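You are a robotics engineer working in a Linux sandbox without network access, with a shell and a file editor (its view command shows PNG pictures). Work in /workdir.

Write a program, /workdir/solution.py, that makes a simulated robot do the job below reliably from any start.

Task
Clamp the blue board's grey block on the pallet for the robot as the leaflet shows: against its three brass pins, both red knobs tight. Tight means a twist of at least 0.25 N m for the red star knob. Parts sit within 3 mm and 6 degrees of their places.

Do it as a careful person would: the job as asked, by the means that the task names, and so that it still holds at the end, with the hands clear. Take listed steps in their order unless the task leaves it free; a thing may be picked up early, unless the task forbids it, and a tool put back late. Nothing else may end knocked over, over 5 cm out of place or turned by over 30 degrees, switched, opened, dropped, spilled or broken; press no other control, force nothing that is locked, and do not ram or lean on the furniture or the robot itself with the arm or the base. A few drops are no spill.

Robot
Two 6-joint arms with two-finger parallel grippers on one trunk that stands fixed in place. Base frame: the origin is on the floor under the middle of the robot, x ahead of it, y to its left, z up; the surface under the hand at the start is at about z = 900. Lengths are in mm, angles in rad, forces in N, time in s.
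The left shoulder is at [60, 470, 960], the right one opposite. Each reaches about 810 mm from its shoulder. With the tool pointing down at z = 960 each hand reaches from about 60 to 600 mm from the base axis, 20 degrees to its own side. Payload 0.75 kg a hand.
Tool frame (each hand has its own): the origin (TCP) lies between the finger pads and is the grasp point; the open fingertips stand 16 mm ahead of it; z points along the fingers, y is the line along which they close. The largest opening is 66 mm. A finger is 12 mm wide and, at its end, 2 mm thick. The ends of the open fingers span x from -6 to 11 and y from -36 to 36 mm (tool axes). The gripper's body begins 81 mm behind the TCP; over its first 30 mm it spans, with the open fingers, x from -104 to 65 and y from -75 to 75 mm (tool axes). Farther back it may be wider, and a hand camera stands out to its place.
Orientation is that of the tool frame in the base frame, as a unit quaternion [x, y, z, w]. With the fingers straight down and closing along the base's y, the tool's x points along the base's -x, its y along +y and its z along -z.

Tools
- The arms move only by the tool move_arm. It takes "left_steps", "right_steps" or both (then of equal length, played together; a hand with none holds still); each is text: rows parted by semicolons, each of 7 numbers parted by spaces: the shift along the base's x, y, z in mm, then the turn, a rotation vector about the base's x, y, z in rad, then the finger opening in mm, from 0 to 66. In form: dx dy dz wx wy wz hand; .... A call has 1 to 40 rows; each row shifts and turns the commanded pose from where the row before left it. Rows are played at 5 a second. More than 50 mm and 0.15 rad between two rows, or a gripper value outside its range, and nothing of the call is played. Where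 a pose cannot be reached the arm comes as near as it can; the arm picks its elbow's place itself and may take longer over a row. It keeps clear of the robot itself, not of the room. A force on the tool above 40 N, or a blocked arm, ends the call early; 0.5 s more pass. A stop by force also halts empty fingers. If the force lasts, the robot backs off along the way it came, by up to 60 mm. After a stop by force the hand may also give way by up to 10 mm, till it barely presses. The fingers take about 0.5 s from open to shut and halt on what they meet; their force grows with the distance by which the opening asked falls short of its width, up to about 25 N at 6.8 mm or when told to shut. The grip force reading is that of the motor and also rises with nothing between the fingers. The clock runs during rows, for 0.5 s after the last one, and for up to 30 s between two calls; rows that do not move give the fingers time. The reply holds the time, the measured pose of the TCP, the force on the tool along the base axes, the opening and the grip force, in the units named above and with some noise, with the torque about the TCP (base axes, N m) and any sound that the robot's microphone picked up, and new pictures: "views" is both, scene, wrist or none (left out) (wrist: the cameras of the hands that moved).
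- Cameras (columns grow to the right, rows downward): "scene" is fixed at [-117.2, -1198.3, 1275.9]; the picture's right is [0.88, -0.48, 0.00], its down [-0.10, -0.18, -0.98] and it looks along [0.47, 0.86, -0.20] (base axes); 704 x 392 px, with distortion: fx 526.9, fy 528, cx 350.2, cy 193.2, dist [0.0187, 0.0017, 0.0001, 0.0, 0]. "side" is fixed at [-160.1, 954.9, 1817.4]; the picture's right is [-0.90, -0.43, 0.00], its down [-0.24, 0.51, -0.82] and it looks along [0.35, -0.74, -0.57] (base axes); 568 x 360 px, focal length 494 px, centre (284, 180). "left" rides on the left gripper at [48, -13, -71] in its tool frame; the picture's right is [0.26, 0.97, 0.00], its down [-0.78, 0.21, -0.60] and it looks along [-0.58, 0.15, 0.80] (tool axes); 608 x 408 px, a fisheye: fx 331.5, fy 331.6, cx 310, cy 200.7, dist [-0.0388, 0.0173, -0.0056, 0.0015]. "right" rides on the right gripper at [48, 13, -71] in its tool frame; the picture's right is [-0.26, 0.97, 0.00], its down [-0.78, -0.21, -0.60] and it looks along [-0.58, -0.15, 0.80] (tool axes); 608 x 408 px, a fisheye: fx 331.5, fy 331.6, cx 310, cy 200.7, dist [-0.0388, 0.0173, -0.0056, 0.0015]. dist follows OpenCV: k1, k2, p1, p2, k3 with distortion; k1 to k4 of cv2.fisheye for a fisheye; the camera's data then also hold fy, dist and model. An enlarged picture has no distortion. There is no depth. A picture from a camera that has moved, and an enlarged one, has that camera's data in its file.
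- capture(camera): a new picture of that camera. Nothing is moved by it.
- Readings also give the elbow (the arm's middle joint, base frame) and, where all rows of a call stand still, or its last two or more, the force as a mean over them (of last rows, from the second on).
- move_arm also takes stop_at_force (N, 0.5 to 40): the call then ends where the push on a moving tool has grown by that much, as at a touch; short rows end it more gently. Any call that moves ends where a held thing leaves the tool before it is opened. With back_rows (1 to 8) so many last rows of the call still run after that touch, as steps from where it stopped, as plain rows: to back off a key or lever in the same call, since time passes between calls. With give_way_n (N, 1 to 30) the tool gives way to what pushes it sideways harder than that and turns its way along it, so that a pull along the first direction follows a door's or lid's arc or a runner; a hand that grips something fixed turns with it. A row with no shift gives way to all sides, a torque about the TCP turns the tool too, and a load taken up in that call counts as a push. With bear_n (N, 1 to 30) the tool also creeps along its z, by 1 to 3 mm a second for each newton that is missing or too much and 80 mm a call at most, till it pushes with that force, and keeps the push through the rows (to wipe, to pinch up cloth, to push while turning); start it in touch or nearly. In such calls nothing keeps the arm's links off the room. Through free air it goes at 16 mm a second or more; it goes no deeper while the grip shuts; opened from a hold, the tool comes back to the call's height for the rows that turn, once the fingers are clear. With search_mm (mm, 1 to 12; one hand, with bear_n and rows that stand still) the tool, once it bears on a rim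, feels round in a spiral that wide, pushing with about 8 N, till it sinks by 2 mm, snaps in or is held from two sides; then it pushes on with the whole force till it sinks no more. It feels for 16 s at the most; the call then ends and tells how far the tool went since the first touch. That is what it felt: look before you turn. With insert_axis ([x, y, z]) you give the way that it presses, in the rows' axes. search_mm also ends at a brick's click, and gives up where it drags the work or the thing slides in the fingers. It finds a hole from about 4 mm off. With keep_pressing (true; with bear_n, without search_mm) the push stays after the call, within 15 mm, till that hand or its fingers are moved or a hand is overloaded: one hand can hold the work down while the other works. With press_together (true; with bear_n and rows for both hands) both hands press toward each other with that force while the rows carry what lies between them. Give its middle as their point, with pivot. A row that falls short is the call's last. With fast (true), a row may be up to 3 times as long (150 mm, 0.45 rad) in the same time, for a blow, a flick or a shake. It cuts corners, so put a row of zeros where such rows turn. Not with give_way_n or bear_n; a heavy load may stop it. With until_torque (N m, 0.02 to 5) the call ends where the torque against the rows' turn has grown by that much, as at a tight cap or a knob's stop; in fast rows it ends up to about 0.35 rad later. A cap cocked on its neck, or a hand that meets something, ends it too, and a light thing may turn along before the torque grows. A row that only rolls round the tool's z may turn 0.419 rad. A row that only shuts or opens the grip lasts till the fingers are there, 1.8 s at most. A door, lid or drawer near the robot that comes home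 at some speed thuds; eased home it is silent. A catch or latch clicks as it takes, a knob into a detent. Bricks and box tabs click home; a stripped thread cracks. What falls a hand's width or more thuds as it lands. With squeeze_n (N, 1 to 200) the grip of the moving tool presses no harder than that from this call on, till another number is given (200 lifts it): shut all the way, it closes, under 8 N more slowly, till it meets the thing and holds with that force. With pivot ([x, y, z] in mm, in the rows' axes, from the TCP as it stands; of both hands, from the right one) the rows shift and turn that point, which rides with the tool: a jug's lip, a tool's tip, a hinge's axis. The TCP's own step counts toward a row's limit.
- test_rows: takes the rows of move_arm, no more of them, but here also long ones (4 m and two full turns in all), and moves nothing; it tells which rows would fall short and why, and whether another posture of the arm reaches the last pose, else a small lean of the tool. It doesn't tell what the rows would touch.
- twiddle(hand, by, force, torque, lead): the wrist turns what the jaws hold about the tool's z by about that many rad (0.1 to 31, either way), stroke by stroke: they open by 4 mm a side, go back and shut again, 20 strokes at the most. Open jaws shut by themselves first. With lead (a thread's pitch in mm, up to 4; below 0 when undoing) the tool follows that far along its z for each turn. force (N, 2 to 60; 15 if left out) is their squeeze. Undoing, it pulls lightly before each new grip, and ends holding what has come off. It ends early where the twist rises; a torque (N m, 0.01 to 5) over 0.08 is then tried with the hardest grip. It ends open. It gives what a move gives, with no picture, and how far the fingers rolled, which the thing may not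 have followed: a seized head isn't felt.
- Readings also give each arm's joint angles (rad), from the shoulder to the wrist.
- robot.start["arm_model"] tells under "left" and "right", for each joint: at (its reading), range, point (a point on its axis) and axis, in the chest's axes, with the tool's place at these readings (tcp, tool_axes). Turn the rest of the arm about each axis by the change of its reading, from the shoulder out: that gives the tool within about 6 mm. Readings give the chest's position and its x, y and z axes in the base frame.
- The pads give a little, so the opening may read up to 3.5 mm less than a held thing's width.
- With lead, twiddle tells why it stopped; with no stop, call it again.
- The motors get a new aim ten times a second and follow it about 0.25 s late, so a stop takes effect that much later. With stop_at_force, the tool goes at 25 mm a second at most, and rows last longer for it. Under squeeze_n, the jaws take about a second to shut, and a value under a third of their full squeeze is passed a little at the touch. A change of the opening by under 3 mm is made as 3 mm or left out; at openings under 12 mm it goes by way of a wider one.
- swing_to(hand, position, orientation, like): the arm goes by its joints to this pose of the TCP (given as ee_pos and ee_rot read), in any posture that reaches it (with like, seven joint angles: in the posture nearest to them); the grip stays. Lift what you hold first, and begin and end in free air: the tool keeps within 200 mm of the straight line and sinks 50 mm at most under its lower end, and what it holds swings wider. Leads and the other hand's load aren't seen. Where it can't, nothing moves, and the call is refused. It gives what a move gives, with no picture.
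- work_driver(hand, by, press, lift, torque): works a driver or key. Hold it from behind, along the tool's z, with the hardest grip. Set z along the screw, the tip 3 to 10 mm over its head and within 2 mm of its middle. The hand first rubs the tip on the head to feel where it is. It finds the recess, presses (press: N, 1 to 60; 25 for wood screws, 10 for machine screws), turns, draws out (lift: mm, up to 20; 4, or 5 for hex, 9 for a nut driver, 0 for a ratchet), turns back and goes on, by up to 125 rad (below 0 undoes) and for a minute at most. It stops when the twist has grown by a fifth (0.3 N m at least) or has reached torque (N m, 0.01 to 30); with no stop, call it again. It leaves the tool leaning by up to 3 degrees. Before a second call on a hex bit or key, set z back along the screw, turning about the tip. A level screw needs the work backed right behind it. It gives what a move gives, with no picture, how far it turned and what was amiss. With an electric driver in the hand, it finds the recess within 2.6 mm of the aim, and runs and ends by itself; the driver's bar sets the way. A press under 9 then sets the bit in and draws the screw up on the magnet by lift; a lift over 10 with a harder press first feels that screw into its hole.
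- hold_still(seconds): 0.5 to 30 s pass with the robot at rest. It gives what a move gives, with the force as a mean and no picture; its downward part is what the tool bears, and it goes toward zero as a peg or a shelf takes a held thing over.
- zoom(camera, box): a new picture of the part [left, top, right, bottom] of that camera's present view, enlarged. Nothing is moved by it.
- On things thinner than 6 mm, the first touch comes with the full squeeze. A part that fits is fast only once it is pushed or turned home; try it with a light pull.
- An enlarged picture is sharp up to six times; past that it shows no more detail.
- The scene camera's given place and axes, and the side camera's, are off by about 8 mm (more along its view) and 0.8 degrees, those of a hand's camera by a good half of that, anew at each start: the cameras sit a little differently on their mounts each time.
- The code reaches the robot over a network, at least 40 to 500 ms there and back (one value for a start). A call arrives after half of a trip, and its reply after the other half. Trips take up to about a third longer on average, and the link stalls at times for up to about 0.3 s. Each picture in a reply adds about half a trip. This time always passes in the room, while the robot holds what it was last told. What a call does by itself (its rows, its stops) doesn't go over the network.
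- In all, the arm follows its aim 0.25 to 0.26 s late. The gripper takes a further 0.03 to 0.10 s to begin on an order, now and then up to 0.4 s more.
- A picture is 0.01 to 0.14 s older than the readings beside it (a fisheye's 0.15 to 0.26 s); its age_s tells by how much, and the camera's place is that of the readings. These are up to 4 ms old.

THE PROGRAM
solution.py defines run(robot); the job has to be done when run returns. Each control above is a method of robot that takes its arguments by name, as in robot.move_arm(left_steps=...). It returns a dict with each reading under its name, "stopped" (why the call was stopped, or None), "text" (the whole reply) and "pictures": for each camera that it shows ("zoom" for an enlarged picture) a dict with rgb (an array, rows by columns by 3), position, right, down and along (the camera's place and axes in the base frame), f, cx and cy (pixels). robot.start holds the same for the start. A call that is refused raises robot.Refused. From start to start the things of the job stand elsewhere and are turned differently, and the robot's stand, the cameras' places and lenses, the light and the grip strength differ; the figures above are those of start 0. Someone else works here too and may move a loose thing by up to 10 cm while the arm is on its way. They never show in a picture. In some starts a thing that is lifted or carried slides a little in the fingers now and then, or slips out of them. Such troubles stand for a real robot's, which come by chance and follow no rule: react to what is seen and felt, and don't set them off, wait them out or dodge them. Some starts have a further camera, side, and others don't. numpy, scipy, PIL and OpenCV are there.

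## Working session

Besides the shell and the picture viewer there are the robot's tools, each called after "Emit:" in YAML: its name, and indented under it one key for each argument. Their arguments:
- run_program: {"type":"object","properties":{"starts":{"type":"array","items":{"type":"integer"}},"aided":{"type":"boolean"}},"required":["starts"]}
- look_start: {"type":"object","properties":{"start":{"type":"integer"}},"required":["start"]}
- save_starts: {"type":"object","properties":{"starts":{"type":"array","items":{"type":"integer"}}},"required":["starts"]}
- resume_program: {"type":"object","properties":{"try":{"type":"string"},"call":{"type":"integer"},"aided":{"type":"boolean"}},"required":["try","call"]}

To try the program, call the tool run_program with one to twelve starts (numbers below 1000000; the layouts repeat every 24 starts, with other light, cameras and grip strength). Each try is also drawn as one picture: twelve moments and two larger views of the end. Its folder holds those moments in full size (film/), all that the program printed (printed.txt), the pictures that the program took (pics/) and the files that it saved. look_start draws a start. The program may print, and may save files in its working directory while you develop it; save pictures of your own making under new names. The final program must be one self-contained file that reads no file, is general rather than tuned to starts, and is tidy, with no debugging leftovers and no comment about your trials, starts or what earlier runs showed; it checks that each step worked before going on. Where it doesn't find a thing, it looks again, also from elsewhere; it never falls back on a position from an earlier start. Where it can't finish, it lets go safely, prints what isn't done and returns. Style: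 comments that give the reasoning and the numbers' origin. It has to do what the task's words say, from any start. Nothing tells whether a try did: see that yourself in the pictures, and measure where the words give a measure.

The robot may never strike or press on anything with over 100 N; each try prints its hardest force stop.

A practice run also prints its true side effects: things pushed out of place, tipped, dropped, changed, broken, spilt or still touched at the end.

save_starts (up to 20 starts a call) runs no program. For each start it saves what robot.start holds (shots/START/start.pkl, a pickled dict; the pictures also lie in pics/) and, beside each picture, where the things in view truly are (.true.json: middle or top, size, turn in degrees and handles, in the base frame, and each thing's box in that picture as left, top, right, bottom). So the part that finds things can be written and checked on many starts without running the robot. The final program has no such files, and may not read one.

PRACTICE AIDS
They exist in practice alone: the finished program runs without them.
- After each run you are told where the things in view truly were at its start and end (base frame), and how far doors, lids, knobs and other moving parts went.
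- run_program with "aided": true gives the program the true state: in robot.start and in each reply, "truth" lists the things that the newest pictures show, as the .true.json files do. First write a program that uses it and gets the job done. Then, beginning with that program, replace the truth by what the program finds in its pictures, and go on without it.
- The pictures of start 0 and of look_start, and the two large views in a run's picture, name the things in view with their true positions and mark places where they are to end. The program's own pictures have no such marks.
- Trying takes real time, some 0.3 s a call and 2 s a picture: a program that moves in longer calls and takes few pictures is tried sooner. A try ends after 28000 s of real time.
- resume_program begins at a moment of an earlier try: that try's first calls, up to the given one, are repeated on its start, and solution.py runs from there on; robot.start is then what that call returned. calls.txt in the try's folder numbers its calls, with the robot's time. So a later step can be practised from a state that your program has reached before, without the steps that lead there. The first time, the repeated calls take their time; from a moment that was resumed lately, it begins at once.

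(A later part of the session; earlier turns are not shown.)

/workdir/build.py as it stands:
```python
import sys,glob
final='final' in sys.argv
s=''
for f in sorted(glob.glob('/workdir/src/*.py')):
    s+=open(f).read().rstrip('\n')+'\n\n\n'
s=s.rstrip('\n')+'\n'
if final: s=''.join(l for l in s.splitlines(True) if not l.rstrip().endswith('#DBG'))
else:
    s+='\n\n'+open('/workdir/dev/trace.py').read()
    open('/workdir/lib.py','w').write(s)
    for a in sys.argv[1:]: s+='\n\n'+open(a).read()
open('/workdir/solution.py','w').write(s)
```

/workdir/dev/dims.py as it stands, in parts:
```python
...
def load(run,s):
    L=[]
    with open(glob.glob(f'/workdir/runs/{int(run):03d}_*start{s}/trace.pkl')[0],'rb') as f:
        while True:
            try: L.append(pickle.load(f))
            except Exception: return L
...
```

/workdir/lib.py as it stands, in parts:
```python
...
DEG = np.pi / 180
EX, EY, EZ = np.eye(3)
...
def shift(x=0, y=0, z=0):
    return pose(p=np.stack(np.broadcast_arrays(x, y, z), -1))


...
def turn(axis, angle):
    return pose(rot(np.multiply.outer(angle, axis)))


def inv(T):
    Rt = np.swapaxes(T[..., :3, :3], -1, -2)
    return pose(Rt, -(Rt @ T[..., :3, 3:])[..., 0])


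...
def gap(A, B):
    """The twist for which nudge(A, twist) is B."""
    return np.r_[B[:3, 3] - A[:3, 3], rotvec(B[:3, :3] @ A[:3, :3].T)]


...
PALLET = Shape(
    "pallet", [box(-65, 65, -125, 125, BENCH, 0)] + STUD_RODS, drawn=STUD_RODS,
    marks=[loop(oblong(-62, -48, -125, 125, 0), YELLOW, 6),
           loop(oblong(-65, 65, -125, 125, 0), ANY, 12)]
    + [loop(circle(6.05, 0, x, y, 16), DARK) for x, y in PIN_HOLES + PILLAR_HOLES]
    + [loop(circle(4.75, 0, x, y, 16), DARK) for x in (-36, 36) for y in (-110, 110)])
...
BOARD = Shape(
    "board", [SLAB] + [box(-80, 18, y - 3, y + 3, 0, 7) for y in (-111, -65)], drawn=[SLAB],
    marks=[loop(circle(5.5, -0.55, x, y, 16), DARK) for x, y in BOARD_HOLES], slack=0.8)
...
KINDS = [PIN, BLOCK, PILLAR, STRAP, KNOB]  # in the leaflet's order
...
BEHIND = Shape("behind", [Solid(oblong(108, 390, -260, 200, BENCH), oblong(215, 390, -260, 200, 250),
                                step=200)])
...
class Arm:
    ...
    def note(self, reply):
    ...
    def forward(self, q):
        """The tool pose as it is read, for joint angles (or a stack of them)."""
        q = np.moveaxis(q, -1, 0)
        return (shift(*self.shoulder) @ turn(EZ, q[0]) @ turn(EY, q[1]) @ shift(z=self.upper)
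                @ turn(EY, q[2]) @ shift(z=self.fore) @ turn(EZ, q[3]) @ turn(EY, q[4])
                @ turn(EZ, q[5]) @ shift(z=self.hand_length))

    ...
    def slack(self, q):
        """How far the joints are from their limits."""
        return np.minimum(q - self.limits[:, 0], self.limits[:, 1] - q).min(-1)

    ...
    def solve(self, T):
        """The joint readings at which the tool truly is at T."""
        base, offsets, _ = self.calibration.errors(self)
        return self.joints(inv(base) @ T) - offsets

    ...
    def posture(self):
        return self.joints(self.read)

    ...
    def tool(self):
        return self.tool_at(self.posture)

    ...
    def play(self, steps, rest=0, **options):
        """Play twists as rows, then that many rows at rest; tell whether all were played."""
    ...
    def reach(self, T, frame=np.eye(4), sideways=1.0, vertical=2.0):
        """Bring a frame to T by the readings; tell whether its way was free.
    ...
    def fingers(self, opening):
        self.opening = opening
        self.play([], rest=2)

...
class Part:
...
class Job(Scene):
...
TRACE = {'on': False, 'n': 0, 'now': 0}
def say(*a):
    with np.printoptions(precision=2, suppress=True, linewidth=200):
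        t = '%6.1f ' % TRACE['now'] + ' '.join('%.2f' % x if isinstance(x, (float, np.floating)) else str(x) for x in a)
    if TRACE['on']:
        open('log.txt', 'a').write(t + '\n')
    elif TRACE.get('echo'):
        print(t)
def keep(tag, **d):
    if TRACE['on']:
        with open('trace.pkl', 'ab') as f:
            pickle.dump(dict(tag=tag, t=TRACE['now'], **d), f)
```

```bash
cd /workdir && cat src/50_scene.py src/60_plan.py
```

```text
# ---------------------------------------------------------------- what the robot knows

class Part:
    def __init__(self, kind, T):
        self.kind, self.T = kind, T
        self.held = None  # its pose in the tool frame, while a hand holds it
        self.goal = None  # its place on the pallet, once it is seen to be there


class Scene:
    """The arms, the things found so far, and the ways to look at them."""

    def __init__(self, robot):
        self.calibration = Calibration()
        self.arms = [Arm(robot, name, self.calibration) for name in ("left", "right")]
        self.out = list(self.arms)  # the arms that are not parked
        self.random = np.random.default_rng(0)
        self.fixtures, self.parts = {}, []
        self.clutter = [(UNSEEN, np.eye(4)), (UNSEEN, shift(1040, 0, 200))]

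    def things(self, *without):
        """The shapes and poses of all that was found and is not in a hand."""
        return ([(shape, place(None)) for shape, place in self.fixtures.items() if shape not in without]
                + [(p.kind, p.T) for p in self.parts if p.held is None and p not in without])

    def terrain(self, *without):
        return Terrain(self.things(*without) + self.clutter)

    def park(self, arm):
        if arm in self.out:
            beside = shift(*arm.shoulder + [230, 0, 200]) @ turn(EY, np.pi)
            arm.travel(arm.joints(beside), self.terrain())
            self.out.remove(arm)

    def go(self, arm, posture, opening):
        """Only one arm at a time is over the work."""
        for other in self.arms:
            if other is not arm:
                self.park(other)
        self.out, arm.opening = [arm], opening
        arm.travel(posture, self.terrain())

    def viewpoint(self, arm, points, near, earlier=(), without=()):
        """The posture whose picture adds most to the earlier views of the points, and how much."""
        a, b, c, d = self.random.random((4, 4000))
        cameras = (pose(p=self.random.choice(points, len(a))) @ turn(EZ, 2 * np.pi * a)
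                   @ turn(EY, np.sqrt(b)) @ shift(z=near * (0.9 + 1.3 * c ** 2))
                   @ turn(EY, np.pi) @ turn(EZ, 2 * np.pi * d) @ turn(EX, -0.2))
        tools = cameras @ inv(self.calibration.errors(arm)[2])
        q = arm.solve(tools)
        picks = np.flatnonzero((arm.slack(q) > 0) & (tools[:, 2, 2] < -0.6))[:300]
        picks = picks[self.terrain().headroom(tools[picks], arm.outline(), 12)[0] > 25]
        if not len(picks):
            return None, 0
        cameras, q = cameras[picks], q[picks]
        terrain = Terrain(self.things(*without))
        worth = sight(cameras, points, near, terrain, arm.blind)
        rays = unit(cameras[:, None, :3, 3] - points)
        for view in earlier:
            # A second view is worth half, and only if it comes from 30 degrees away.
            apart = norm(rays - unit(view.T[:3, 3] - points), axis=2)
            had = sight(view.T[None], points, near, terrain, view.arm.blind)
            worth *= 1 - np.minimum(2 * had, 1) * (1 - np.minimum(apart, 0.5))
        worth = worth.mean(1)
        best = np.argmax(worth * (1 - 0.06 * np.abs(q - arm.posture).max(1)))
        return q[best], worth[best]

    def view(self, arm, *window):
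        view = View(arm.picture(*window), np.eye(4))
        view.arm, view.posture, view.fingers = arm, arm.posture, hand_shape(arm.width, True)
        view.number = TRACE["n"] = TRACE["n"] + 1  #DBG
        keep("view", arm=arm.name, q=arm.posture, width=arm.width, pic=view.picture, n=view.number)  #DBG
        return self.placed(view)

    def placed(self, view):
        """The view, with its camera where the calibration now puts it."""
        view.T = view.arm.camera(view.posture)
        view.hand = [(view.fingers, view.arm.tool_at(view.posture))]
        return view

    def look(self, arm):
        """Take a wide picture, and learn from it where its camera truly is."""
        view = self.view(arm)
        self.calibration.loosen(arm, 0.001)
        for shape, place in self.fixtures.items():
            self.register(view, shape, place, self.things(shape) + arm.carried())
        keep("look", n=view.number, T=view.T, tool=arm.tool, state=self.calibration.state, cov=self.calibration.cov, parts=[(p.kind.name, p.T if p.held is None else arm.tool @ p.held) for p in self.parts])  #DBG
        return view

    def look_at(self, points, near, earlier=(), without=(), arms=None):
        """Look at points from a new side, with the arm that sees them best."""
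        offers = [(*self.viewpoint(arm, points, near, earlier, without), arm)
                  for arm in arms or self.arms]
        posture, _, arm = max(offers, key=lambda offer: offer[1] * (1 + (offer[2] in self.out)))
        if posture is None:
            raise Setback("no place to look from")
        self.go(arm, posture, 66)
        return self.look(arm)

    def register(self, view, shape, place, others, least=60):
        """Fit a fixture, and correct the calibration by the fit."""
        def relation(state):
            return inv(view.arm.camera(view.posture, state)) @ place(state)

        if len(view.edges(shape, place(None), others)) < least:
            return False
        T, _, prior = self.calibration.expect(relation)
        # The encoders' steps of 1.5 mrad blur each single view.
        prior = prior + spread([0.3] * 3 + [0.001] * 3)
        own = view.from_camera(others)
        vague = np.trace(prior[:3, :3]) > 16
        fit = (best_fit(shape, T, prior, [own], (), 16, (70, 50, 30, 16, 9, 5, 3)) if vague
               else Fit(shape, T, prior, [own], (), (9, 5, 3)))
        good = fit.seen >= least and fit.support > (0.55 if vague else 0.4)
        say("   reg", view.number, shape.name, vague, fit.seen, fit.support, gap(inv(T), inv(fit.T)) * [1, 1, 1, 57, 57, 57])  #DBG
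        if good:
            self.calibration.learn(relation, fit.T, prior, fit.cov)
            self.placed(view)
        return good

    def register_fingers(self, arm, views):
        """Learn the camera's seat from the open fingers, seen against all those backgrounds."""
        def relation(state):
            return inv(self.calibration.errors(arm, state)[2])

        T, _, prior = self.calibration.expect(relation)
        own = [view.from_camera() for view in views]
        for view in own:
            view.hand = []
        fit = best_fit(views[0].fingers, T, prior, own, (), 30, (24, 14, 9, 5, 3))
        say("fingers", arm.name, fit.seen, fit.support, gap(T, fit.T) * [1, 1, 1, 57, 57, 57], np.diag(prior)[:3] ** 0.5)  #DBG
        if fit.support < 0.5:
            raise Setback(f"the {arm.name} camera does not show its fingers")
        self.calibration.learn(relation, fit.T, prior, fit.cov)

    def spot_fixtures(self, view):
        """Try yellow stripes for the pallet, then blue patches for the board.

        Returns points on those that did not fit, which are worth a better look.
        """
        calibration, hints = self.calibration, []
        across = turn(EZ, -np.pi / 2)
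        if PALLET not in self.fixtures:
            for T, length, width in list(view.patches(YELLOW, 0.25, 0)):
                if 60 < length < 330 and width < 40:
                    T, before = T @ across @ shift(55), calibration.state.copy()
                    calibration.centre_on(T, self.arms)
                    if self.register(self.placed(view), PALLET, lambda _: np.eye(4), (), 250):
                        self.fixtures[PALLET] = lambda _: np.eye(4)
                        self.clutter = [(UNSEEN, np.eye(4)), (BEHIND, np.eye(4))]
                        return self.spot_fixtures(view)
                    calibration.state = before
                    self.placed(view)
                    hints.append(apply(T, PALLET.marks[1][:, :3]))
        elif BOARD not in self.fixtures:
            for T, length, width in list(view.patches(BLUE, 0.2, BOARD_TOP)):
                if 60 < width and length < 450:
                    T = T @ across
                    calibration.state[:3] = *T[:2, 3], yaw_of(T[:, 0])
                    if length > 250 and self.register(view, BOARD, calibration.board, (), 200):
                        self.fixtures[BOARD] = calibration.board
                        break
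                    hints.append(apply(T, SLAB.samples[::8, :3] * [1, 1, 0]))
        return hints

    def find_fixtures(self):
        bench = np.mgrid[350:620:30, -400:401:30, 900:901].reshape(3, -1).T
        views, hints = [], []
        for _ in range(16):
            hinted = bool(hints)
            points = hints.pop(0) if hinted else apply(self.calibration.errors(self.arms[0])[0], bench)
            views.append(self.look_at(points + 25 * EZ, 300, () if hinted else [*map(self.placed, views)]))
            known = len(self.fixtures)
            fresh = self.spot_fixtures(views[-1])
            if BOARD in self.fixtures:
                return
            if not hinted or len(self.fixtures) > known:
                hints = fresh
        raise Setback("the pallet and the board were not found")

    def ground(self, border, step):
        """A grid of points over the fixtures and a border round them."""
        grid = np.mgrid[-400:300:step, -800:801:step, 5:6].reshape(3, -1).T.astype(float)
        return grid[np.any([shape.distance(apply(inv(place(None)), grid)) < border
                            for shape, place in self.fixtures.items()], 0)
                    & (BEHIND.distance(grid) > 0)]

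    def survey(self):
        """Find the fixtures, and calibrate both arms on views that cover them; return the views."""
        self.find_fixtures()
        views = []
        for arm in sorted(self.arms, key=lambda arm: arm not in self.out):
            own = []
            for _ in range(5):
                own.append(self.look_at(self.ground(55, 25), 230, views + own, arms=[arm]))
            self.register_fingers(arm, own)
            views += own
        return [self.placed(view) for view in views]


def sight(cameras, points, near, terrain, blind):
    """How well each camera sees each point: 1 from near, less from afar, 0 if it is hidden."""
    local = apply(inv(cameras), points)
    tangents = local[..., :2] / np.maximum(local[..., 2:], 1)
    u, v = np.moveaxis(np.clip(np.round(20 * tangents) + 20, 0, 40).astype(int), -1, 0)
    rays = cameras[:, None, :3, 3] - points
    probes = points[:, None] + unit(rays)[:, :, None] * np.arange(8, 100, 10)[:, None]
    free = (probes[..., 2] > terrain.height(probes)).all(2)
    return free * ~blind[u, v] * np.minimum(near / norm(rays, axis=2), 1) ** 2
# ---------------------------------------------------------------- choosing grips

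# grip: the tool's pose in the part's frame. to: where the part is put. entry: how far it
# sinks there after the first touch. goal: which of its kind's goals that is, if any.
Move = namedtuple("Move", "arm grip opening to release entry goal")
MOVE_COST = 3.0  # one more pick and place is as bad as leaning the hand by 55 degrees at both ends


def rate_poses(arm, tools, width, terrain, lift):
    """The cost of each tool pose (inf if it is impossible) and the opening that fits there."""
    costs, openings = np.full(len(tools), np.inf), np.zeros(len(tools))
    lean, roll = np.arccos(np.clip(-tools[:, 2, 2], -1, 1)), np.abs(tools[:, 2, 1])
    # The hand comes straight down, so its fingers have to close about level.
    picks = np.flatnonzero((lean < 76 * DEG) & (roll < min(roll.min() + 0.3, 0.6)))
    for height in (0, lift):
        if len(picks):
            picks = picks[arm.slack(arm.solve(shift(z=height) @ tools[picks])) > 0]
    for spare, cost in ((12, 0), (6, 0.8)):
        tight, near, wide = terrain.headroom(tools[picks], hand_points(width + spare), 2, 5, 10) < 0.5
        cost = np.where(tight, np.inf, cost + near + 0.4 * wide)
        better = cost < costs[picks]
        costs[picks[better]], openings[picks[better]] = cost[better], width + spare
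        picks = picks[near]
    return costs + (lean / (45 * DEG)) ** 2 + 4 * roll, openings


class Station:
    """A pose of a part, with the cheapest twin of each grip for each arm."""

    def __init__(self, arms, kind, T, terrain, entry, goal=None):
        self.T, self.entry, self.goal = T, entry, goal
        grips = (kind.twins[:, None] @ kind.grips).reshape(-1, 4, 4)
        # A knob has to be turned onto its thread before it can be let go.
        turns = [0, -35, -70] if kind is KNOB and goal is not None else [0]
        rated = np.array([[rate_poses(arm, T @ turn(EZ, angle * DEG) @ grips, kind.width, terrain, entry + 8)
                           for angle in turns] for arm in arms])
        shape = len(arms), len(kind.twins), len(kind.grips)
        costs = rated[:, :, 0].max(1).reshape(shape)
        self.openings = rated[:, :, 1].min(1).reshape(shape)
        self.costs, self.twins = costs.min(1), costs.argmin(1)


def rests(scene, kind, terrain):
    """Free places to put a part down for a new grip or for the other arm, with their entry."""
    board = scene.calibration.board()
    if kind.round:
        holes = [board @ shift(*hole) for hole in BOARD_HOLES]
        holes += [shift(*hole) for hole in PILLAR_HOLES]
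        return [(T @ shift(z=kind.foot - kind.entry), kind.entry) for T in holes
                if terrain.height(T[:3, 3], 12) < T[2, 3] + 1]
    places = []
    # On the board, or on the bench before the pallet, no nearer its edge than the board lies.
    front = apply(board, SLAB.corners)[:, 0].min()
    for T, half in ((board, (70, 125)), (shift(front + 45, 0, BENCH), (5, 125))):
        x, y, yaw = np.random.default_rng(0).uniform(-1, 1, (3, 400))
        poses = T @ shift(x * half[0], y * half[1], kind.foot) @ turn(EZ, np.pi * yaw)
        under = apply(poses, kind.points)
        flat = (terrain.height(under) > T[2, 3] - 1) & (terrain.height(under, 10) < T[2, 3] + 1)
        places += [(place, 0) for place in poses[flat.all(1)][:30]]
    return places


def plan(scene, part, goals):
    """The first move on the cheapest way of a part to one of those goals, or None."""
    kind, terrain = part.kind, scene.terrain(part)
    spins = np.arange(0, 60, 15) * DEG if kind is KNOB else [0]
    stations = [Station(scene.arms, kind, part.T, terrain, kind.entry * kind.round)]
    stations += [Station(scene.arms, kind, kind.goals[goal] @ turn(EZ, spin), terrain, kind.entry, goal)
                 for goal in goals for spin in spins]

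    def cheapest():
        costs = np.array([station.costs for station in stations])
        legs = (costs[:, None] + costs + kind.grip_costs).min((2, 3)) + MOVE_COST
        to_go = np.array([np.inf if station.goal is None else 0 for station in stations])
        for _ in range(2):
            to_go = np.minimum(to_go, (legs + to_go).min(1))
        return stations[np.argmin(legs[0] + to_go)], (legs[0] + to_go).min()

    if np.isinf(stations[0].costs.min()):
        return None
    start, (end, cost) = stations[0], cheapest()
    if cost > 2 * MOVE_COST + start.costs.min() + end.costs.min() or np.isinf(cost):
        stations += [Station(scene.arms, kind, T, terrain, entry) for T, entry in rests(scene, kind, terrain)]
        end, cost = cheapest()
    say("plan", kind.name, part.T[:3, 3], "->", end.T[:3, 3], end.goal, "cost", cost, len(stations))  #DBG
    if np.isinf(cost):
        return None
    arm, grip = np.unravel_index(np.argmin(start.costs + end.costs + kind.grip_costs), start.costs.shape)
    first, last = start.twins[arm, grip], end.twins[arm, grip]
    return Move(scene.arms[arm], kind.twins[first] @ kind.grips[grip], start.openings[arm, first, grip],
                end.T @ kind.twins[last] @ inv(kind.twins[first]), end.openings[arm, last, grip],
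                end.entry, end.goal)
```

```bash
cd /workdir && cat src/70_job.py dev/trace.py dev/stub.py dev/e5.py dev/dims.py dev/viz.py lg.sh a10.py
```

```text
# ---------------------------------------------------------------- the job

class Job(Scene):

    def refit(self, part, views, doubt=1.5):
        """Fit a resting part near where it should be; tell whether it is there."""
        kind, upright = part.kind, abs(part.T[2, 2]) > 0.99
        tip = 0.01 if upright else 0.04
        prior = spread([1, 1, 1, tip, tip, 0.001 if kind.round else 0.04 * doubt], part.T[:3, :3])
        prior[:3, :3] = np.diag(np.square([doubt, doubt, 0.6]))
        fit = best_fit(kind, part.T, prior, views, self.things(part), 5)
        say("   refit", [v.number for v in views], kind.name, fit.seen, fit.support, gap(part.T, fit.T) * [1, 1, 1, 57, 57, 57])  #DBG
        keep("fit", n=views[-1].number, cam=views[-1].T, tool=views[-1].hand[0][1], kind=kind.name, T=fit.T, T0=part.T)  #DBG
        if fit.merit > 0.3:
            part.T = fit.T
        return fit.merit > 0.3

    def close_up(self, arm, kind, T):
        local = apply(inv(arm.camera(arm.posture)) @ T, kind.corners)
        tangents = local[:, :2] / local[:, 2:]
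        half = min(np.ptp(tangents, axis=0).max() / 2 + 0.1, 0.75)
        return self.view(arm, (tangents.min(0) + tangents.max(0)) / 2, half)

    def holds(self, arm):
        """Make sure that the fingers still have their load; the pads give up to 3.5 mm."""
        part = arm.load
        if not -6 < arm.width - part.kind.width < 3:
            part.T, part.held, arm.load = arm.tool @ part.held, None, None
            raise Setback(f"the {part.kind.name} is not between the fingers")

    def check_load(self, arm):
        """See how the load sits in the fingers now."""
        self.holds(arm)
        part, tool = arm.load, arm.tool
        view = self.close_up(arm, part.kind, tool @ part.held)
        prior = spread([2, 0.5, 2, 0.015, 0.05, 0.015], tool[:3, :3])
        fit = best_fit(part.kind, tool @ part.held, prior, [view], self.things(), 8, (24, 14, 9, 5, 3))
        say("   load", view.number, part.kind.name, fit.seen, fit.support, gap(part.held, inv(tool) @ fit.T) * [1, 1, 1, 57, 57, 57])  #DBG
        keep("fit", n=view.number, cam=view.T, tool=tool, kind=part.kind.name, T=fit.T, T0=tool @ part.held, load=True)  #DBG
        if fit.merit > 0.25:
            part.held = inv(tool) @ fit.T

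    def pick(self, part, move):
        arm, kind = move.arm, part.kind
        top = apply(part.T, kind.corners)[:, 2].max()
        hover = top - (part.T @ move.grip)[2, 3] + 40
        self.go(arm, arm.raised(arm.solve(part.T @ move.grip), hover), 66)
        if not self.refit(part, [self.look(arm)]):
            raise Setback(f"the {kind.name} is not where it was")
        arm.opening = move.opening
        if not arm.reach(part.T @ move.grip):
            raise Setback(f"the fingers met something on their way to the {kind.name}")
        before = arm.tool
        arm.fingers(0)
        say("   shut", arm.width, gap(before, arm.tool), arm.force, arm.reply[arm.name + "_grasp_force"])  #DBG
        part.held, arm.load = inv(arm.tool) @ part.T, part
        part.held[1, 3] = 0
        self.holds(arm)
        arm.rise(kind.entry + 12)
        say("   lifted", arm.width, gap(before, arm.tool), arm.force)  #DBG
        self.holds(arm)

    def put(self, part, move):
        arm, kind = move.arm, part.kind
        self.go(arm, arm.raised(arm.solve(move.to @ inv(part.held)), move.entry + 24), 0)
        self.look(arm)
        self.check_load(arm)
        seat = shift(z=-kind.foot) @ move.to
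        frame = part.held @ inv(move.to) @ seat
        arm.reach(shift(z=move.entry + 4) @ seat, frame, 0.5, 2)
        free, height = arm.force[2], move.entry + 4
        for _ in range(20):
            height = arm.sink(seat, frame, 2.5, 0.6 * (height > move.entry - 3))[2]
            if arm.force[2] > free + 8:
                break
        if kind is KNOB and move.goal is not None:
            return self.screw(part, move)
        part.T = arm.tool @ part.held
        say("   put", kind.name, gap(move.to, part.T) * [1, 1, 1, 57, 57, 57])  #DBG
        for _ in range(4):
            if arm.force[2] > free + 3:
                arm.sink(seat, frame, -3, 0)
        before = arm.tool
        arm.fingers(move.release)
        say("   open", gap(before, arm.tool), arm.force)  #DBG
        part.held = arm.load = None
        part.T = move.to
        arm.rise(45)
        arm.fingers(66)
        self.refit(part, [self.look(arm)])
        part.goal = move.goal
import pickle, time, os
TRACE = {'on': False, 'n': 0, 'now': 0}
def say(*a):
    with np.printoptions(precision=2, suppress=True, linewidth=200):
        t = '%6.1f ' % TRACE['now'] + ' '.join('%.2f' % x if isinstance(x, (float, np.floating)) else str(x) for x in a)
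    if TRACE['on']:
        open('log.txt', 'a').write(t + '\n')
    elif TRACE.get('echo'):
        print(t)
def keep(tag, **d):
    if TRACE['on']:
        with open('trace.pkl', 'ab') as f:
            pickle.dump(dict(tag=tag, t=TRACE['now'], **d), f)
def truth_parts(things,P):
    out=[];cl=[]
    for t in {(t['name'],tuple(t['centre'])):t for t in things}.values():
        c=np.array(t['centre'])-P
        if 'wrench' in t['name']: cl.append((HANDLE,shift(c[0]-63,c[1]-5,-12)@turn(EZ,(t['yaw']+90)*DEG)@turn(EX,np.pi/2)))
        for k,off in((PIN,shift(z=7)),(PILLAR,np.eye(4)),(BLOCK,np.eye(4)),(STRAP,turn(EZ,np.pi)@shift(2)),(KNOB,shift(z=7)@turn(EZ,-15*DEG))):
            if t['name'].endswith(k.name) and norm(c[:2]-[-70,-330])<260:
                out.append(Part(k,shift(*c)@turn(EZ,t['yaw']*DEG)@turn(EX,t['tilt']*DEG)@turn(EZ,np.pi/2*k.round)@off))
    return out,cl
PP={0:(460,20),1:(460,120),2:(510,170),3:(460,120),4:(460,220),5:(460,120),6:(460,320),7:(510,270),8:(460,220),9:(560,20),10:(510,270),11:(460,70)}
def screw(self,part,move): raise Setback('at knob')
Job.screw=screw
def run(robot):
    TRACE['on']=True
    S=Job(robot);keep('start',start=robot.start)
    V=S.survey();say(S.calibration.state[:3],'\n',S.calibration.state[3:].reshape(2,18)*([1]*3+[57]*9+[1]*3+[57]*3))
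    b=[t for t in robot.start['truth'] if 'kit board' in t['name']][0]
    P=np.r_[np.round(b['centre'][:2]-S.calibration.state[:2],-1),924]
    S.parts,cl=truth_parts(robot.start['truth'],P);S.clutter=[(BEHIND,np.eye(4))]+cl
    for p in S.parts: S.refit(p,V)
    try:
        for k in KINDS:
            for p in [p for p in S.parts if p.kind is k]:
                while p.goal is None:
                    m=plan(S,p,[g for g in range(len(k.goals)) if g not in [o.goal for o in S.parts if o.kind is k]])
                    say('MOVE',m.arm.name,np.arccos(-(p.T@m.grip)[2,2].clip(-1,1))/DEG,(p.T@m.grip)[2,0],m.opening)
                    S.pick(p,m);S.put(p,m)
    except Setback as e: print(e)
    pickle.dump((S.calibration.state,S.calibration.cov,[(p.kind.name,p.T,p.held,p.goal) for p in S.parts]),open('end.pkl','wb'))
import sys;sys.path[:0]=['/workdir','/workdir/dev']
from lib import *
from viz import grid
np.set_printoptions(linewidth=220,suppress=True,precision=2)
def campose(c):
    u,_,vt=np.linalg.svd(np.array([c['right'],c['down'],c['along']]).T)
    return pose(u@vt,c['position'])
def draw(v,items,others=(),im=None,crop=False):
    im=v.rgb.copy() if im is None else im;U=[]
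    for shape,T in items:
        E=v.edges(shape,T,others)
        if not len(E): continue
        u,n,J=v.project(E,T);o,w=v.match(u,n,E[:,9:],np.full(len(E),3));U.append(u)
        for p,g in zip(u,(w>.3)&(np.abs(o)<1.2)):
            cv2.circle(im,tuple(np.round(p*4).astype(int).tolist()),4,(0,255,0) if g else (255,0,255),-1,shift=2)
    if crop and U:
        u=np.vstack(U);c=(u.min(0)+u.max(0))/2;h=int(np.ptp(u,axis=0).max()/2+25)
        im=cv2.getRectSubPix(im,(2*h,2*h),tuple(np.round(c)+.5))
    return im
def refine(make,D,cases,reps=4,sig=2,reach=(6,4,3,3,3,3,3,3)):
    """cases: list of dict(T, prior, views, arg)"""
    keys=list(D);D=dict(D)
    for rep in range(reps):
        A=np.eye(len(keys))/sig**2;b=np.zeros(len(keys));cache={};sup=[]
        for c in cases:
            rows=[]
            for v,arg in zip(c['views'],c.get('args') or [None]*len(c['views'])):
                if arg not in cache: cache[arg]=[make(type('o',(),d),arg) for d in [D]+[{**D,k:D[k]+1e-4} for k in keys]]
                S=cache[arg];T=c['T'];Es=[v.edges(s,T,c.get('others',())) for s in S]
                if len(set(map(len,Es)))>1 or not len(Es[0]): continue
                u,n,J=v.project(Es[0],T);o,w=v.match(u,n,Es[0][:,9:],np.full(len(u),reach[rep]))
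                Jd=np.array([((v.pixels(apply(T,e[:,:3]))-u)*n).sum(1)/1e-4 for e in Es[1:]]).T
                rows.append((J,Jd,o,w))
            c['lin']=None
            if not rows: continue
            J,Jd,o,w=(np.concatenate(x) for x in zip(*rows));sup.append(np.mean(w*(np.abs(o)<1.2)));w=w/(1+(o/(.4*reach[rep]))**2)**2
            W=np.linalg.inv(c['prior']);c.setdefault('T0',c['T'])
            Hc=np.linalg.inv(J.T@(J*w[:,None])+W);B=J.T@(Jd*w[:,None]);gc=J.T@(w*o)-W@gap(c['T0'],c['T'])
            A+=Jd.T@(Jd*w[:,None])-B.T@Hc@B;b+=Jd.T@(w*o)-B.T@Hc@gc;c['lin']=Hc,B,gc
        dx=np.linalg.solve(A,b);D={k:D[k]+dx[i] for i,k in enumerate(keys)}
        for c in cases:
            if c['lin']: Hc,B,gc=c['lin'];c['T']=nudge(c['T'],Hc@(gc-B@dx))
    print(round(np.mean(sup),2),{k:round(float(x),2) for k,x in D.items()})
    return D
import glob,json,os
def load(run,s):
    L=[]
    with open(glob.glob(f'/workdir/runs/{int(run):03d}_*start{s}/trace.pkl')[0],'rb') as f:
        while True:
            try: L.append(pickle.load(f))
            except Exception: return L
class FR:
    def __init__(s,st): s.start=st
def feed(S,l):
    a=S.arms[l['arm']=='right'];a.read=a.forward(l['q']);a.width=l['width'];a.picture=lambda *w:l['pic'];return a
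import cv2,numpy as np
def grid(ims,out='/workdir/m.png',cols=4,size=400,labels=None):
    T=[]
    for k,i in enumerate(ims):
        if i.ndim==2: i=np.dstack([i]*3)
        i=np.ascontiguousarray(np.clip(i,0,255).astype(np.uint8))
        s=size/max(i.shape[:2]);i=cv2.resize(i,None,fx=s,fy=s,interpolation=cv2.INTER_AREA if s<1 else cv2.INTER_CUBIC)
        cv2.putText(i,str(labels[k] if labels else k),(3,14),0,0.5,(0,255,0),1)
        T.append(i)
    h=max(t.shape[0] for t in T);w=max(t.shape[1] for t in T);cols=min(cols,len(T))
    M=np.zeros((h*((len(T)+cols-1)//cols),w*cols,3),np.uint8)
    for k,t in enumerate(T): M[k//cols*h:k//cols*h+t.shape[0],k%cols*w:k%cols*w+t.shape[1]]=t
    cv2.imwrite(out,M[...,::-1])
def rectify(rgb,K,T,c,z,half=(100,150),s=3):
    """rows: +x downward, cols: +y to the right"""
    X,Y=np.meshgrid(np.arange(-half[0],half[0],1/s),np.arange(-half[1],half[1],1/s),indexing='ij')
    P=np.stack([X+c[0],Y+c[1],X*0+z],-1);V=(P-T[:3,3])@T[:3,:3]
    u=K[1]+K[0]*V[...,0]/V[...,2];v=K[2]+K[0]*V[...,1]/V[...,2]
    u[V[...,2]<1]=-10
    return cv2.remap(rgb,u.astype('f'),v.astype('f'),cv2.INTER_LINEAR)
# lg.sh run start t0 t1 [grep -v pattern]
awk -v a=$3 -v b=$4 '$1>=a && $1<=b' runs/$(printf %03d $1)_*start$2/log.txt | grep -v "${5:-zzzz}" | sed -E 's/([0-9]\.[0-9])[0-9]([] ])/\1\2/g;s/  */ /g;s/\[ /[/g' | cut -c1-170
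from dev.dims import *
exec(open('dev/stub.py').read())
PP={0:(460,20),1:(460,120),2:(510,170),3:(460,120),4:(460,220),5:(460,120),6:(460,320),7:(510,270),8:(460,220),9:(560,20),10:(510,270),11:(460,70)}
for s in map(int,sys.argv[1:]):
    st=pickle.load(open(f'shots/{s}/start.pkl','rb'));S=Scene(FR(st));P=np.r_[PP[s],924]
    th=[t for f in glob.glob(f'shots/{s}/pics/*.true.json') for t in json.load(open(f))['things']]
    S.calibration.centre_on(shift(*PP[s]),S.arms);b=[t for t in th if 'kit board' in t['name']][0];S.calibration.state[:3]=*(b['centre']-P)[:2],(b['yaw']+90)*DEG
    S.fixtures={PALLET:lambda _:np.eye(4),BOARD:S.calibration.board};S.parts,cl=truth_parts(th,P);S.clutter=[(BEHIND,np.eye(4))]+cl
    t0=time.time();o=[]
    for k in KINDS:
        goals=list(range(len(k.goals)))
        for p in [p for p in S.parts if p.kind is k]:
            o.append(k.name+':')
            for i in range(4):
                m=plan(S,p,goals)
                if m is None: o.append('NONE');break
                ln=lambda T:int(round(np.arccos(np.clip(-T[2,2],-1,1))/DEG*(1 if T[2,0]<0 else -1)))
                o.append(f"{m.arm.name[0]}{ln(p.T@m.grip)}/{ln(m.to@m.grip)}");p.T=m.to
                if m.goal is not None: goals.remove(m.goal);break
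    print(s,' '.join(o),round(time.time()-t0))
```

```bash
cd /workdir && ls runs runs/009_* && tail -5 runs/009_*start0/calls.txt && cat runs/009_*start0/printed.txt | head -30 && cat shots/0/pics/*right.true.json | head -c 3000
```

```text
runs:
002_start0
003_start6
004_start6
005_start4
005_start6
005_start7
006_start3
007_start0
007_start1
008_start0
008_start10
008_start2
008_start4
008_start6
008_start9
009_start0
009_start4

runs/009_start0:
calls.txt
end.pkl
film
film.png
log.txt
pics
printed.txt
solution.py
trace.pkl

runs/009_start4:
calls.txt
end.pkl
film
film.png
log.txt
pics
printed.txt
solution.py
trace.pkl
423 574.2 s move_arm
424 575.1 s move_arm
425 576.0 s move_arm
426 576.9 s move_arm
427 577.8 s move_arm
at knob
{"time_s": 0.0, "things": [{"name": "brass stop pin", "centre": [320.0, -206.0, 925.0], "size": [16.0, 16.0, 38.0], "yaw": -90.0, "tilt": 0, "foot_top_z": [906.0, 944.0], "box": [471, 12, 496, 34]}, {"name": "brass stop pin", "centre": [320.0, -256.0, 925.0], "size": [16.0, 16.0, 38.0], "yaw": -90.0, "tilt": 0, "foot_top_z": [906.0, 944.0], "box": [430, 18, 454, 38]}, {"name": "brass stop pin", "centre": [320.0, -306.0, 925.0], "size": [16.0, 16.0, 38.0], "yaw": -90.0, "tilt": 0, "foot_top_z": [906.0, 944.0], "box": [386, 26, 407, 46]}, {"name": "small grey block", "centre": [380.0, -256.0, 952.0], "size": [72.0, 34.0, 64.0], "yaw": -90.0, "tilt": 0, "foot_top_z": [920.0, 984.0], "box": [412, 51, 504, 112]}, {"name": "heel pillar", "centre": [518.0, -238.0, 911.0], "size": [22.0, 22.0, 86.0], "yaw": 90.0, "tilt": 90, "foot_top_z": [898.0, 924.0]}, {"name": "black clamp strap", "centre": [317.0, -416.0, 933.0], "size": [92.0, 26.0, 12.0], "yaw": -90.0, "tilt": 0, "foot_top_z": [927.0, 939.0], "box": [243, 39, 338, 85]}, {"name": "heel pillar",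 "centre": [366.0, -144.0, 943.0], "size": [22.0, 22.0, 86.0], "yaw": 112.0, "tilt": 0, "foot_top_z": [900.0, 986.0], "box": [513, 41, 563, 81]}, {"name": "black clamp strap", "centre": [377.0, -416.0, 933.0], "size": [92.0, 26.0, 12.0], "yaw": -90.0, "tilt": 0, "foot_top_z": [927.0, 939.0], "box": [264, 92, 352, 133]}, {"name": "red star knob", "centre": [443.0, -361.0, 935.0], "size": [39.0, 39.0, 30.0], "yaw": -90.0, "tilt": 0, "foot_top_z": [920.0, 950.0], "box": [353, 134, 389, 170]}, {"name": "red star knob", "centre": [442.0, -441.0, 935.0], "size": [39.0, 39.0, 30.0], "yaw": -90.0, "tilt": 0, "foot_top_z": [920.0, 950.0], "box": [286, 151, 320, 186]}, {"name": "clamp kit board", "centre": [380.0, -331.0, 913.0], "size": [300.0, 190.0, 27.0], "yaw": -90.0, "tilt": 0, "foot_top_z": [900.0, 927.0], "box": [219, -31, 523, 188]}, {"name": "red T-handle vice wrench", "centre": [599.0, -301.0, 912.0], "size": [110.0, 152.0, 25.0], "yaw": -85.0, "tilt": 1, "foot_top_z": [899.0, 925.0], "box": [379, 173, 452, 263]}, {"name": "swarf tin", "centre": [590.0, -420.0, 925.0], "size": [90.0, 88.0, 50.0], "yaw": -90.0, "tilt": 0, "foot_top_z": [900.0, 950.0], "box": [317, 209, 383, 273]}, {"name": "blue shop rag", "centre": [622.0, 318.0, 901.0], "corners": [[732.0, 214.0, 901.0], [726.0, 432.0, 901.0], [506.0, 427.0, 901.0], [512.0, 209.0, 901.0]], "top_z": 902.0, "own_corners": [[506.0, 427.0, 901.0], [512.0, 209.0, 901.0], [732.0, 214.0, 901.0], [726.0, 432.0, 901.0]], "lies_open": 1.0, "box": [654, 112, 671, 132]}]}
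```

View /workdir/start0/pics/000_side.png

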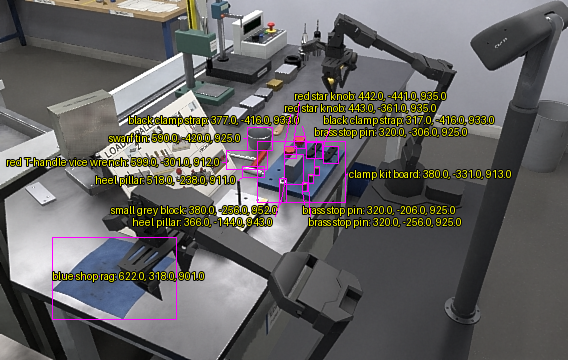

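View /workdir/runs/009_start0/film.png

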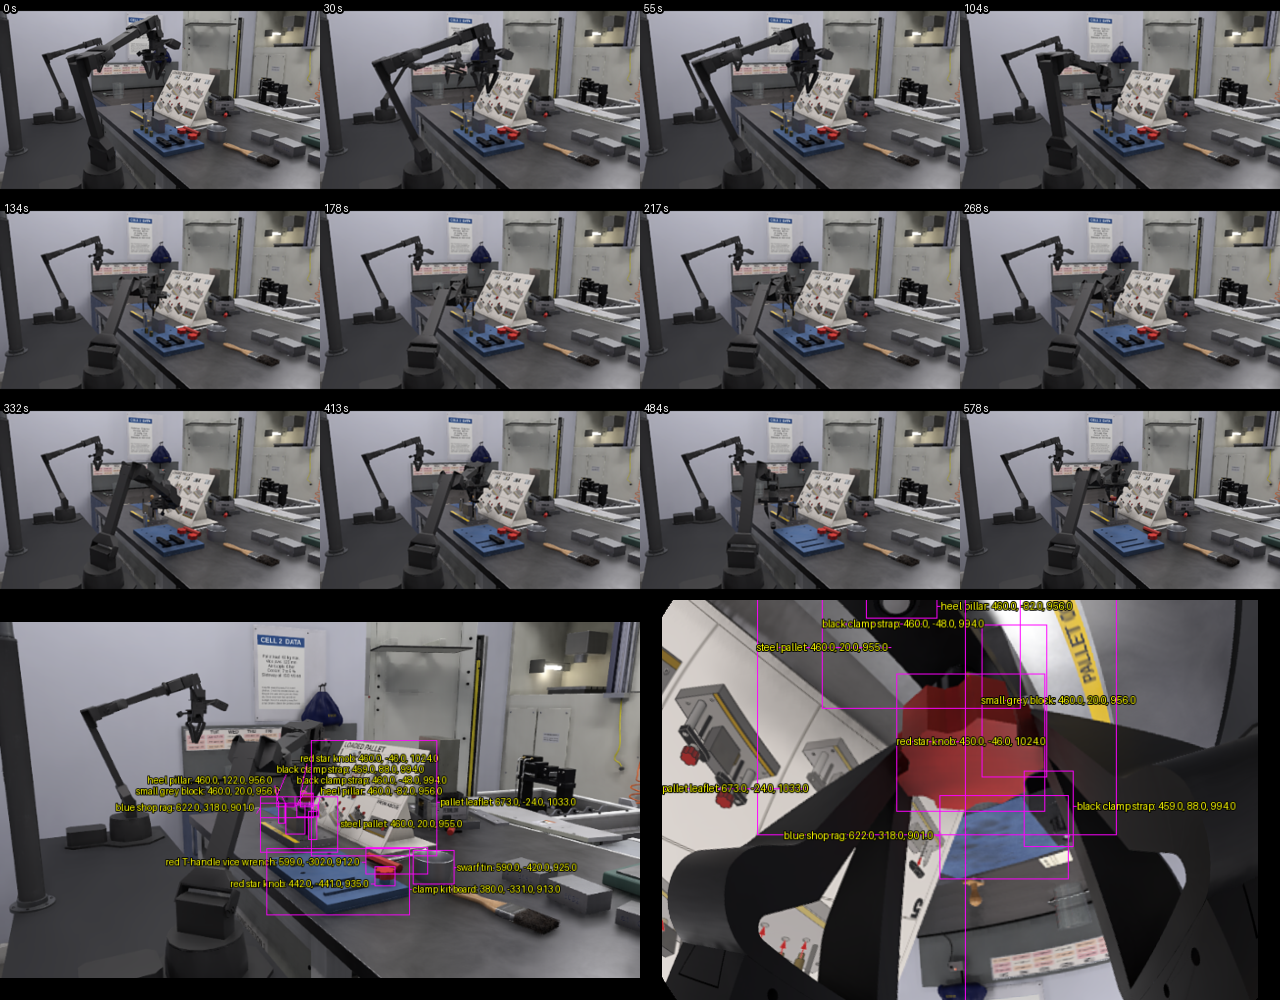

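```bash
cd /workdir && bash lg.sh 9 0 520 600
```

```text
 520.0 sink 0.0 [-0.2 0.8 0.4 -0.0 -0.0 -0.0] [3. -3. -1.6] 25.80
 520.9 sink 0.0 [-0.3 -0.0 2.5 -0.1 -0.2 -0.0] [0.8 0.9 -3.8] 25.80
 521.8 sink 1.4 [-0.3 -0.1 3.0 -0.1 -0.2 -0.0] [0.7 -0.8 -3.1] 25.80
 522.6 sink 1.6 [-0.9 0.0 3.5 -0.3 -0.0 0.2] [-0.5 0.1 -2.1] 25.80
 523.5 sink 1.9 [-0.7 -0.0 4.7 -0.4 -0.1 0.2] [-2.9 2.9 -5.3] 25.80
 524.4 sink 2.5 [-0.3 -0.4 4.8 -0.4 -0.1 0.3] [2. -2.6 -0.4] 25.80
 525.3 sink 2.6 [0.6 0.2 3.6 -0.1 -0.5 0.0] [0.9 -1.5 -1.9] 25.80
 526.2 sink 1.9 [-0.3 0.7 3.0 -0.0 -0.2 -0.3] [-5.8 4.5 -4.4] 25.80
 527.1 sink 1.6 [-0.1 0.8 1.7 0.0 -0.1 -0.2] [-3.8 3.8 -3.1] 25.80
 528.0 sink 0.9 [-0.0 0.7 1.3 0.0 -0.1 -0.2] [-3.7 3.5 -2.6] 25.80
 529.0 sink 2.5 [-0.2 -0.8 24.5 -0.1 0.1 -0. ] [-2. 0.7 -1.4] 25.80
 529.9 sink 2.5 [0.8 -1.6 19.7 -0.1 0.2 0.2] [2.7 -1. 0.9] 25.80
 530.8 sink 2.5 [0.5 -0.3 12.5 0.4 0.3 -0.0] [4.2 -2.7 -0.4] 25.80
 531.7 sink 2.5 [0.6 -0.4 8.7 0.5 0.4 0.0] [4.5 -2.9 -0.1] 25.80
 532.5 sink 2.5 [-0.1 0.0 2.0 0.7 0.6 0.0] [6. -5.6 0.3] 25.80
 533.4 sink 2.5 [0.1 -0.2 -0.1 0.8 0.5 0.0] [6.6 -5.3 2.6] 25.80
 534.3 sink 2.5 [0.6 -0.6 -0.4 0.6 0.4 -0.0] [5.8 -4.9 2.9] 25.80
 535.2 sink 2.5 [0.5 -0.6 -0.9 0.4 0.1 0.0] [5.8 -5.5 3.4] 25.80
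 536.1 sink 2.5 [0.2 -0.4 -0.8 0.1 0.0 0.1] [6.2 -5.9 5.9] 25.80
 536.1 put strap [0.2 -0.4 -0.8 0.1 0.0 0.1]
 536.9 sink -3.0 [-0.6 0.4 -0.8 0.4 0.1 0.0] [-0.9 0.9 -2.2] 25.80
 538.2 open [-0.1 0.1 0.2 0. -0. -0. ] [1.4 -1.1 -0.1]
 541.4 reg 49 pallet False 176 0.7 [-0.4 0.6 0.0 -0.1 -0.0 0.0]
 541.4 reg 49 board False 141 0.9 [-0.3 -0.3 0.3 0.0 -0.0 0.0]
 541.4 refit [49] strap 107 0.9 [-0.0 0.1 -1.1 0.0 -0.8 0.0]
 541.4 plan knob [-16.7 -380.9 18.7] -> [0. -66. 98.] 1 cost 3.5 9
 541.4 MOVE right 22.1 -0.3 51.00
 549.9 refit [50] knob 134 0.6 [-0.2 -0.5 -0.6 0. -0.3 -0.1]
 551.6 sink 25.9 [-1.7 -1.9 21.4 0.2 -0.3 0.0] [1.2 -0.2 2.2] 50.80
 552.5 sink 11.8 [-0.6 -0.9 9.5 0.1 -0.3 0.2 ] [0.2 0.3 2.3] 50.80
 553.4 sink 5.2 [-0.3 -1.2 4.0 0.0 0.2 -0.4] [0.5 -0.3 1.8] 50.80
 554.3 sink 2.2 [0.1 -0.1 3.0 0.0 -0.0 -0.2] [0.6 -0.2 1.8] 50.80
 555.2 sink 1.6 [0.2 0.5 0.5 -0.1 0.0 0.1 ] [0.8 -0.3 2.2] 50.80
 556.5 shut 36.8 [0.7 0.0 -0.2 -0. -0. -0. ] [0.5 -0.5 6.5] 25.00
 557.9 lifted 36.8 [-3.1 -0.8 6.7 -0.0 0.0 -0. ] [-0.4 -0.8 -3.3]
 562.9 reg 51 pallet False 102 0.7 [0.4 0.3 -0.4 -0.1 0.0 0.1]
 562.9 load 52 knob 139 0.6 [-0.7 0.0 0.1 0.2 -0.2 0.0]
 564.6 sink 0.0 [3.8 2.5 22.1 0.6 0.3 -0.5] [4.3 3.8 1.7] 36.80
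 565.5 sink 0.0 [2.2 2.7 15.1 -0.0 0.6 -0.2] [7.6 6.5 3.2] 36.80
 566.4 sink 0.0 [0.6 1.2 11.8 -0.3 0.8 -0.1] [8.2 7.7 2.9] 36.80
 567.2 sink 6.4 [1.1 -0.5 5.9 -0.2 0.0 -0.3] [9. 6.8 2.2] 36.80
 568.1 sink 3.2 [-0.2 -0.3 1.8 -0.1 0.0 -0.0] [8.4 7. 1.8] 36.80
 569.0 sink 2.5 [-0.5 -0.0 11.7 -0.2 0. -0.0] [8.8 6.5 2.6] 36.80
 569.9 sink 2.5 [-0.1 -0.0 10.0 -0.2 -0.1 0.0] [7.9 6.9 2.2] 36.80
 570.7 sink 2.5 [0.0 0.0 8.2 0.3 -0.3 -0.0] [10. 8.1 2.5] 36.80
 571.6 sink 2.5 [0.0 0.0 8.2 0.3 -0.3 -0. ] [1.3 2. -4.5] 36.80
 572.5 sink 2.5 [-0.2 -0.1 8.3 0.4 -0.3 0.1] [0. 0. -3.4] 36.80
 573.4 sink 2.5 [-0.2 -0.1 8.5 0.4 -0.3 0.1] [2.7 2.2 -0.9] 36.80
 574.2 sink 2.5 [-0.6 -0.7 10.2 0.3 -0.2 0.1] [-3.7 -2.3 -3.3] 36.80
 575.1 sink 2.5 [-0.5 -0.6 10.1 0.3 -0.2 0.1] [2.3 2.1 1.7] 36.80
 576.0 sink 2.5 [-0.6 -0.8 9.3 0.1 0.3 -0.5] [-6. -5.5 -1.4] 36.80
 576.9 sink 2.5 [-0.2 -0.8 9.3 0.0 0.0 -0.3 ] [-0.2 -1.9 4.7] 36.80
 577.8 sink 2.5 [0.4 0.4 8.2 0.3 -0.0 -0.2] [-0.3 -0.4 10.2] 36.80
```

```bash
cd /workdir && cat > dev/resume.py <<'EOF'
import glob
class Prox:
    def __init__(s,r,st): s.r,s.start=r,st
    def __getattr__(s,k): return getattr(s.r,k)
def resume(robot,folder):
    st=pickle.load(open(f'/workdir/runs/{folder}/trace.pkl','rb'))['start']
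    S=Job(Prox(robot,st));keep('start',start=st)
    S.calibration.state,S.calibration.cov,parts=pickle.load(open(f'/workdir/runs/{folder}/end.pkl','rb'))
    S.fixtures={PALLET:lambda _:np.eye(4),BOARD:S.calibration.board};S.clutter=[(BEHIND,np.eye(4))]
    for a in S.arms: a.note(robot.start)
    S.out=[a for a in S.arms if abs(a.posture[0])>0.1]
    for n,T,h,g in parts:
        p=Part([k for k in KINDS if k.name==n][0],T);p.held,p.goal=h,g;S.parts.append(p)
        if h is not None: S.out[0].load=p;S.out[0].opening=0
    return S
EOF
cat > dev/e6.py <<'EOF'
def run(robot):
    TRACE['on']=True
    S=resume(robot,'009_start0');arm=S.out[0];part=arm.load
    axis=shift(0,-66,0)
    def about(T,a): return axis@turn(EZ,a)@inv(axis)@T
    def truth():
        r=robot.capture(camera='right')
        say('TRUE',[(t['name'][-5:],t['centre'],t['yaw'],t['tilt'],{k:v for k,v in t.items() if k not in('name','centre','yaw','tilt','size','box','foot_top_z')}) for t in r['truth'] if ('knob' in t['name']) and t['centre'][2]>980])
    truth()
    A=np.arange(-180,181,10)*DEG
    say('range',A[arm.slack(arm.solve(about(arm.tool,A)))>0][[0,-1]]/DEG,arm.posture)
    T0=arm.tool;held=part.held
    def rep(tag):
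        K=arm.tool@held
        say(tag,K[:3,3],K[:2,2]/DEG,'yaw',gap(T0,arm.tool)[5]/DEG,arm.force,arm.torque,arm.width,arm.stopped or '',arm.reply.get('sound') or '')
    say(arm.reply['text'],list(arm.reply))
    def stroke(a0,a1,n,dz=0):
        for b0,b1 in zip(np.linspace(a0,a1,n+1),np.linspace(a0,a1,n+1)[1:]):
            m=int(abs(b1-b0)/0.14)+1
            P=arm.forward(arm.solve(shift(z=np.linspace(0,dz/n,m+1))@about(T0,np.linspace(b0,b1,m+1))))
            arm.play([gap(a,b) for a,b in zip(P,P[1:])]);rep('  turn')
    stroke(0,-70*DEG,4,-1)
    truth()
    arm.play([np.r_[0,0,3,0,0,0]]);rep('unload')
    z=0
    for i in range(4):
        z=arm.tool[2,3]-T0[2,3]
        arm.fingers(60);rep('open');truth()
        stroke(-70*DEG,-10*DEG,1)
        arm.reach(shift(z=z)@about(T0,-10*DEG));rep('reached')
        arm.fingers(0);rep('shut')
        stroke(-10*DEG,-70*DEG,2)
    truth()
EOF
python3 build.py dev/resume.py dev/e6.py
```

```text
(no output)
```

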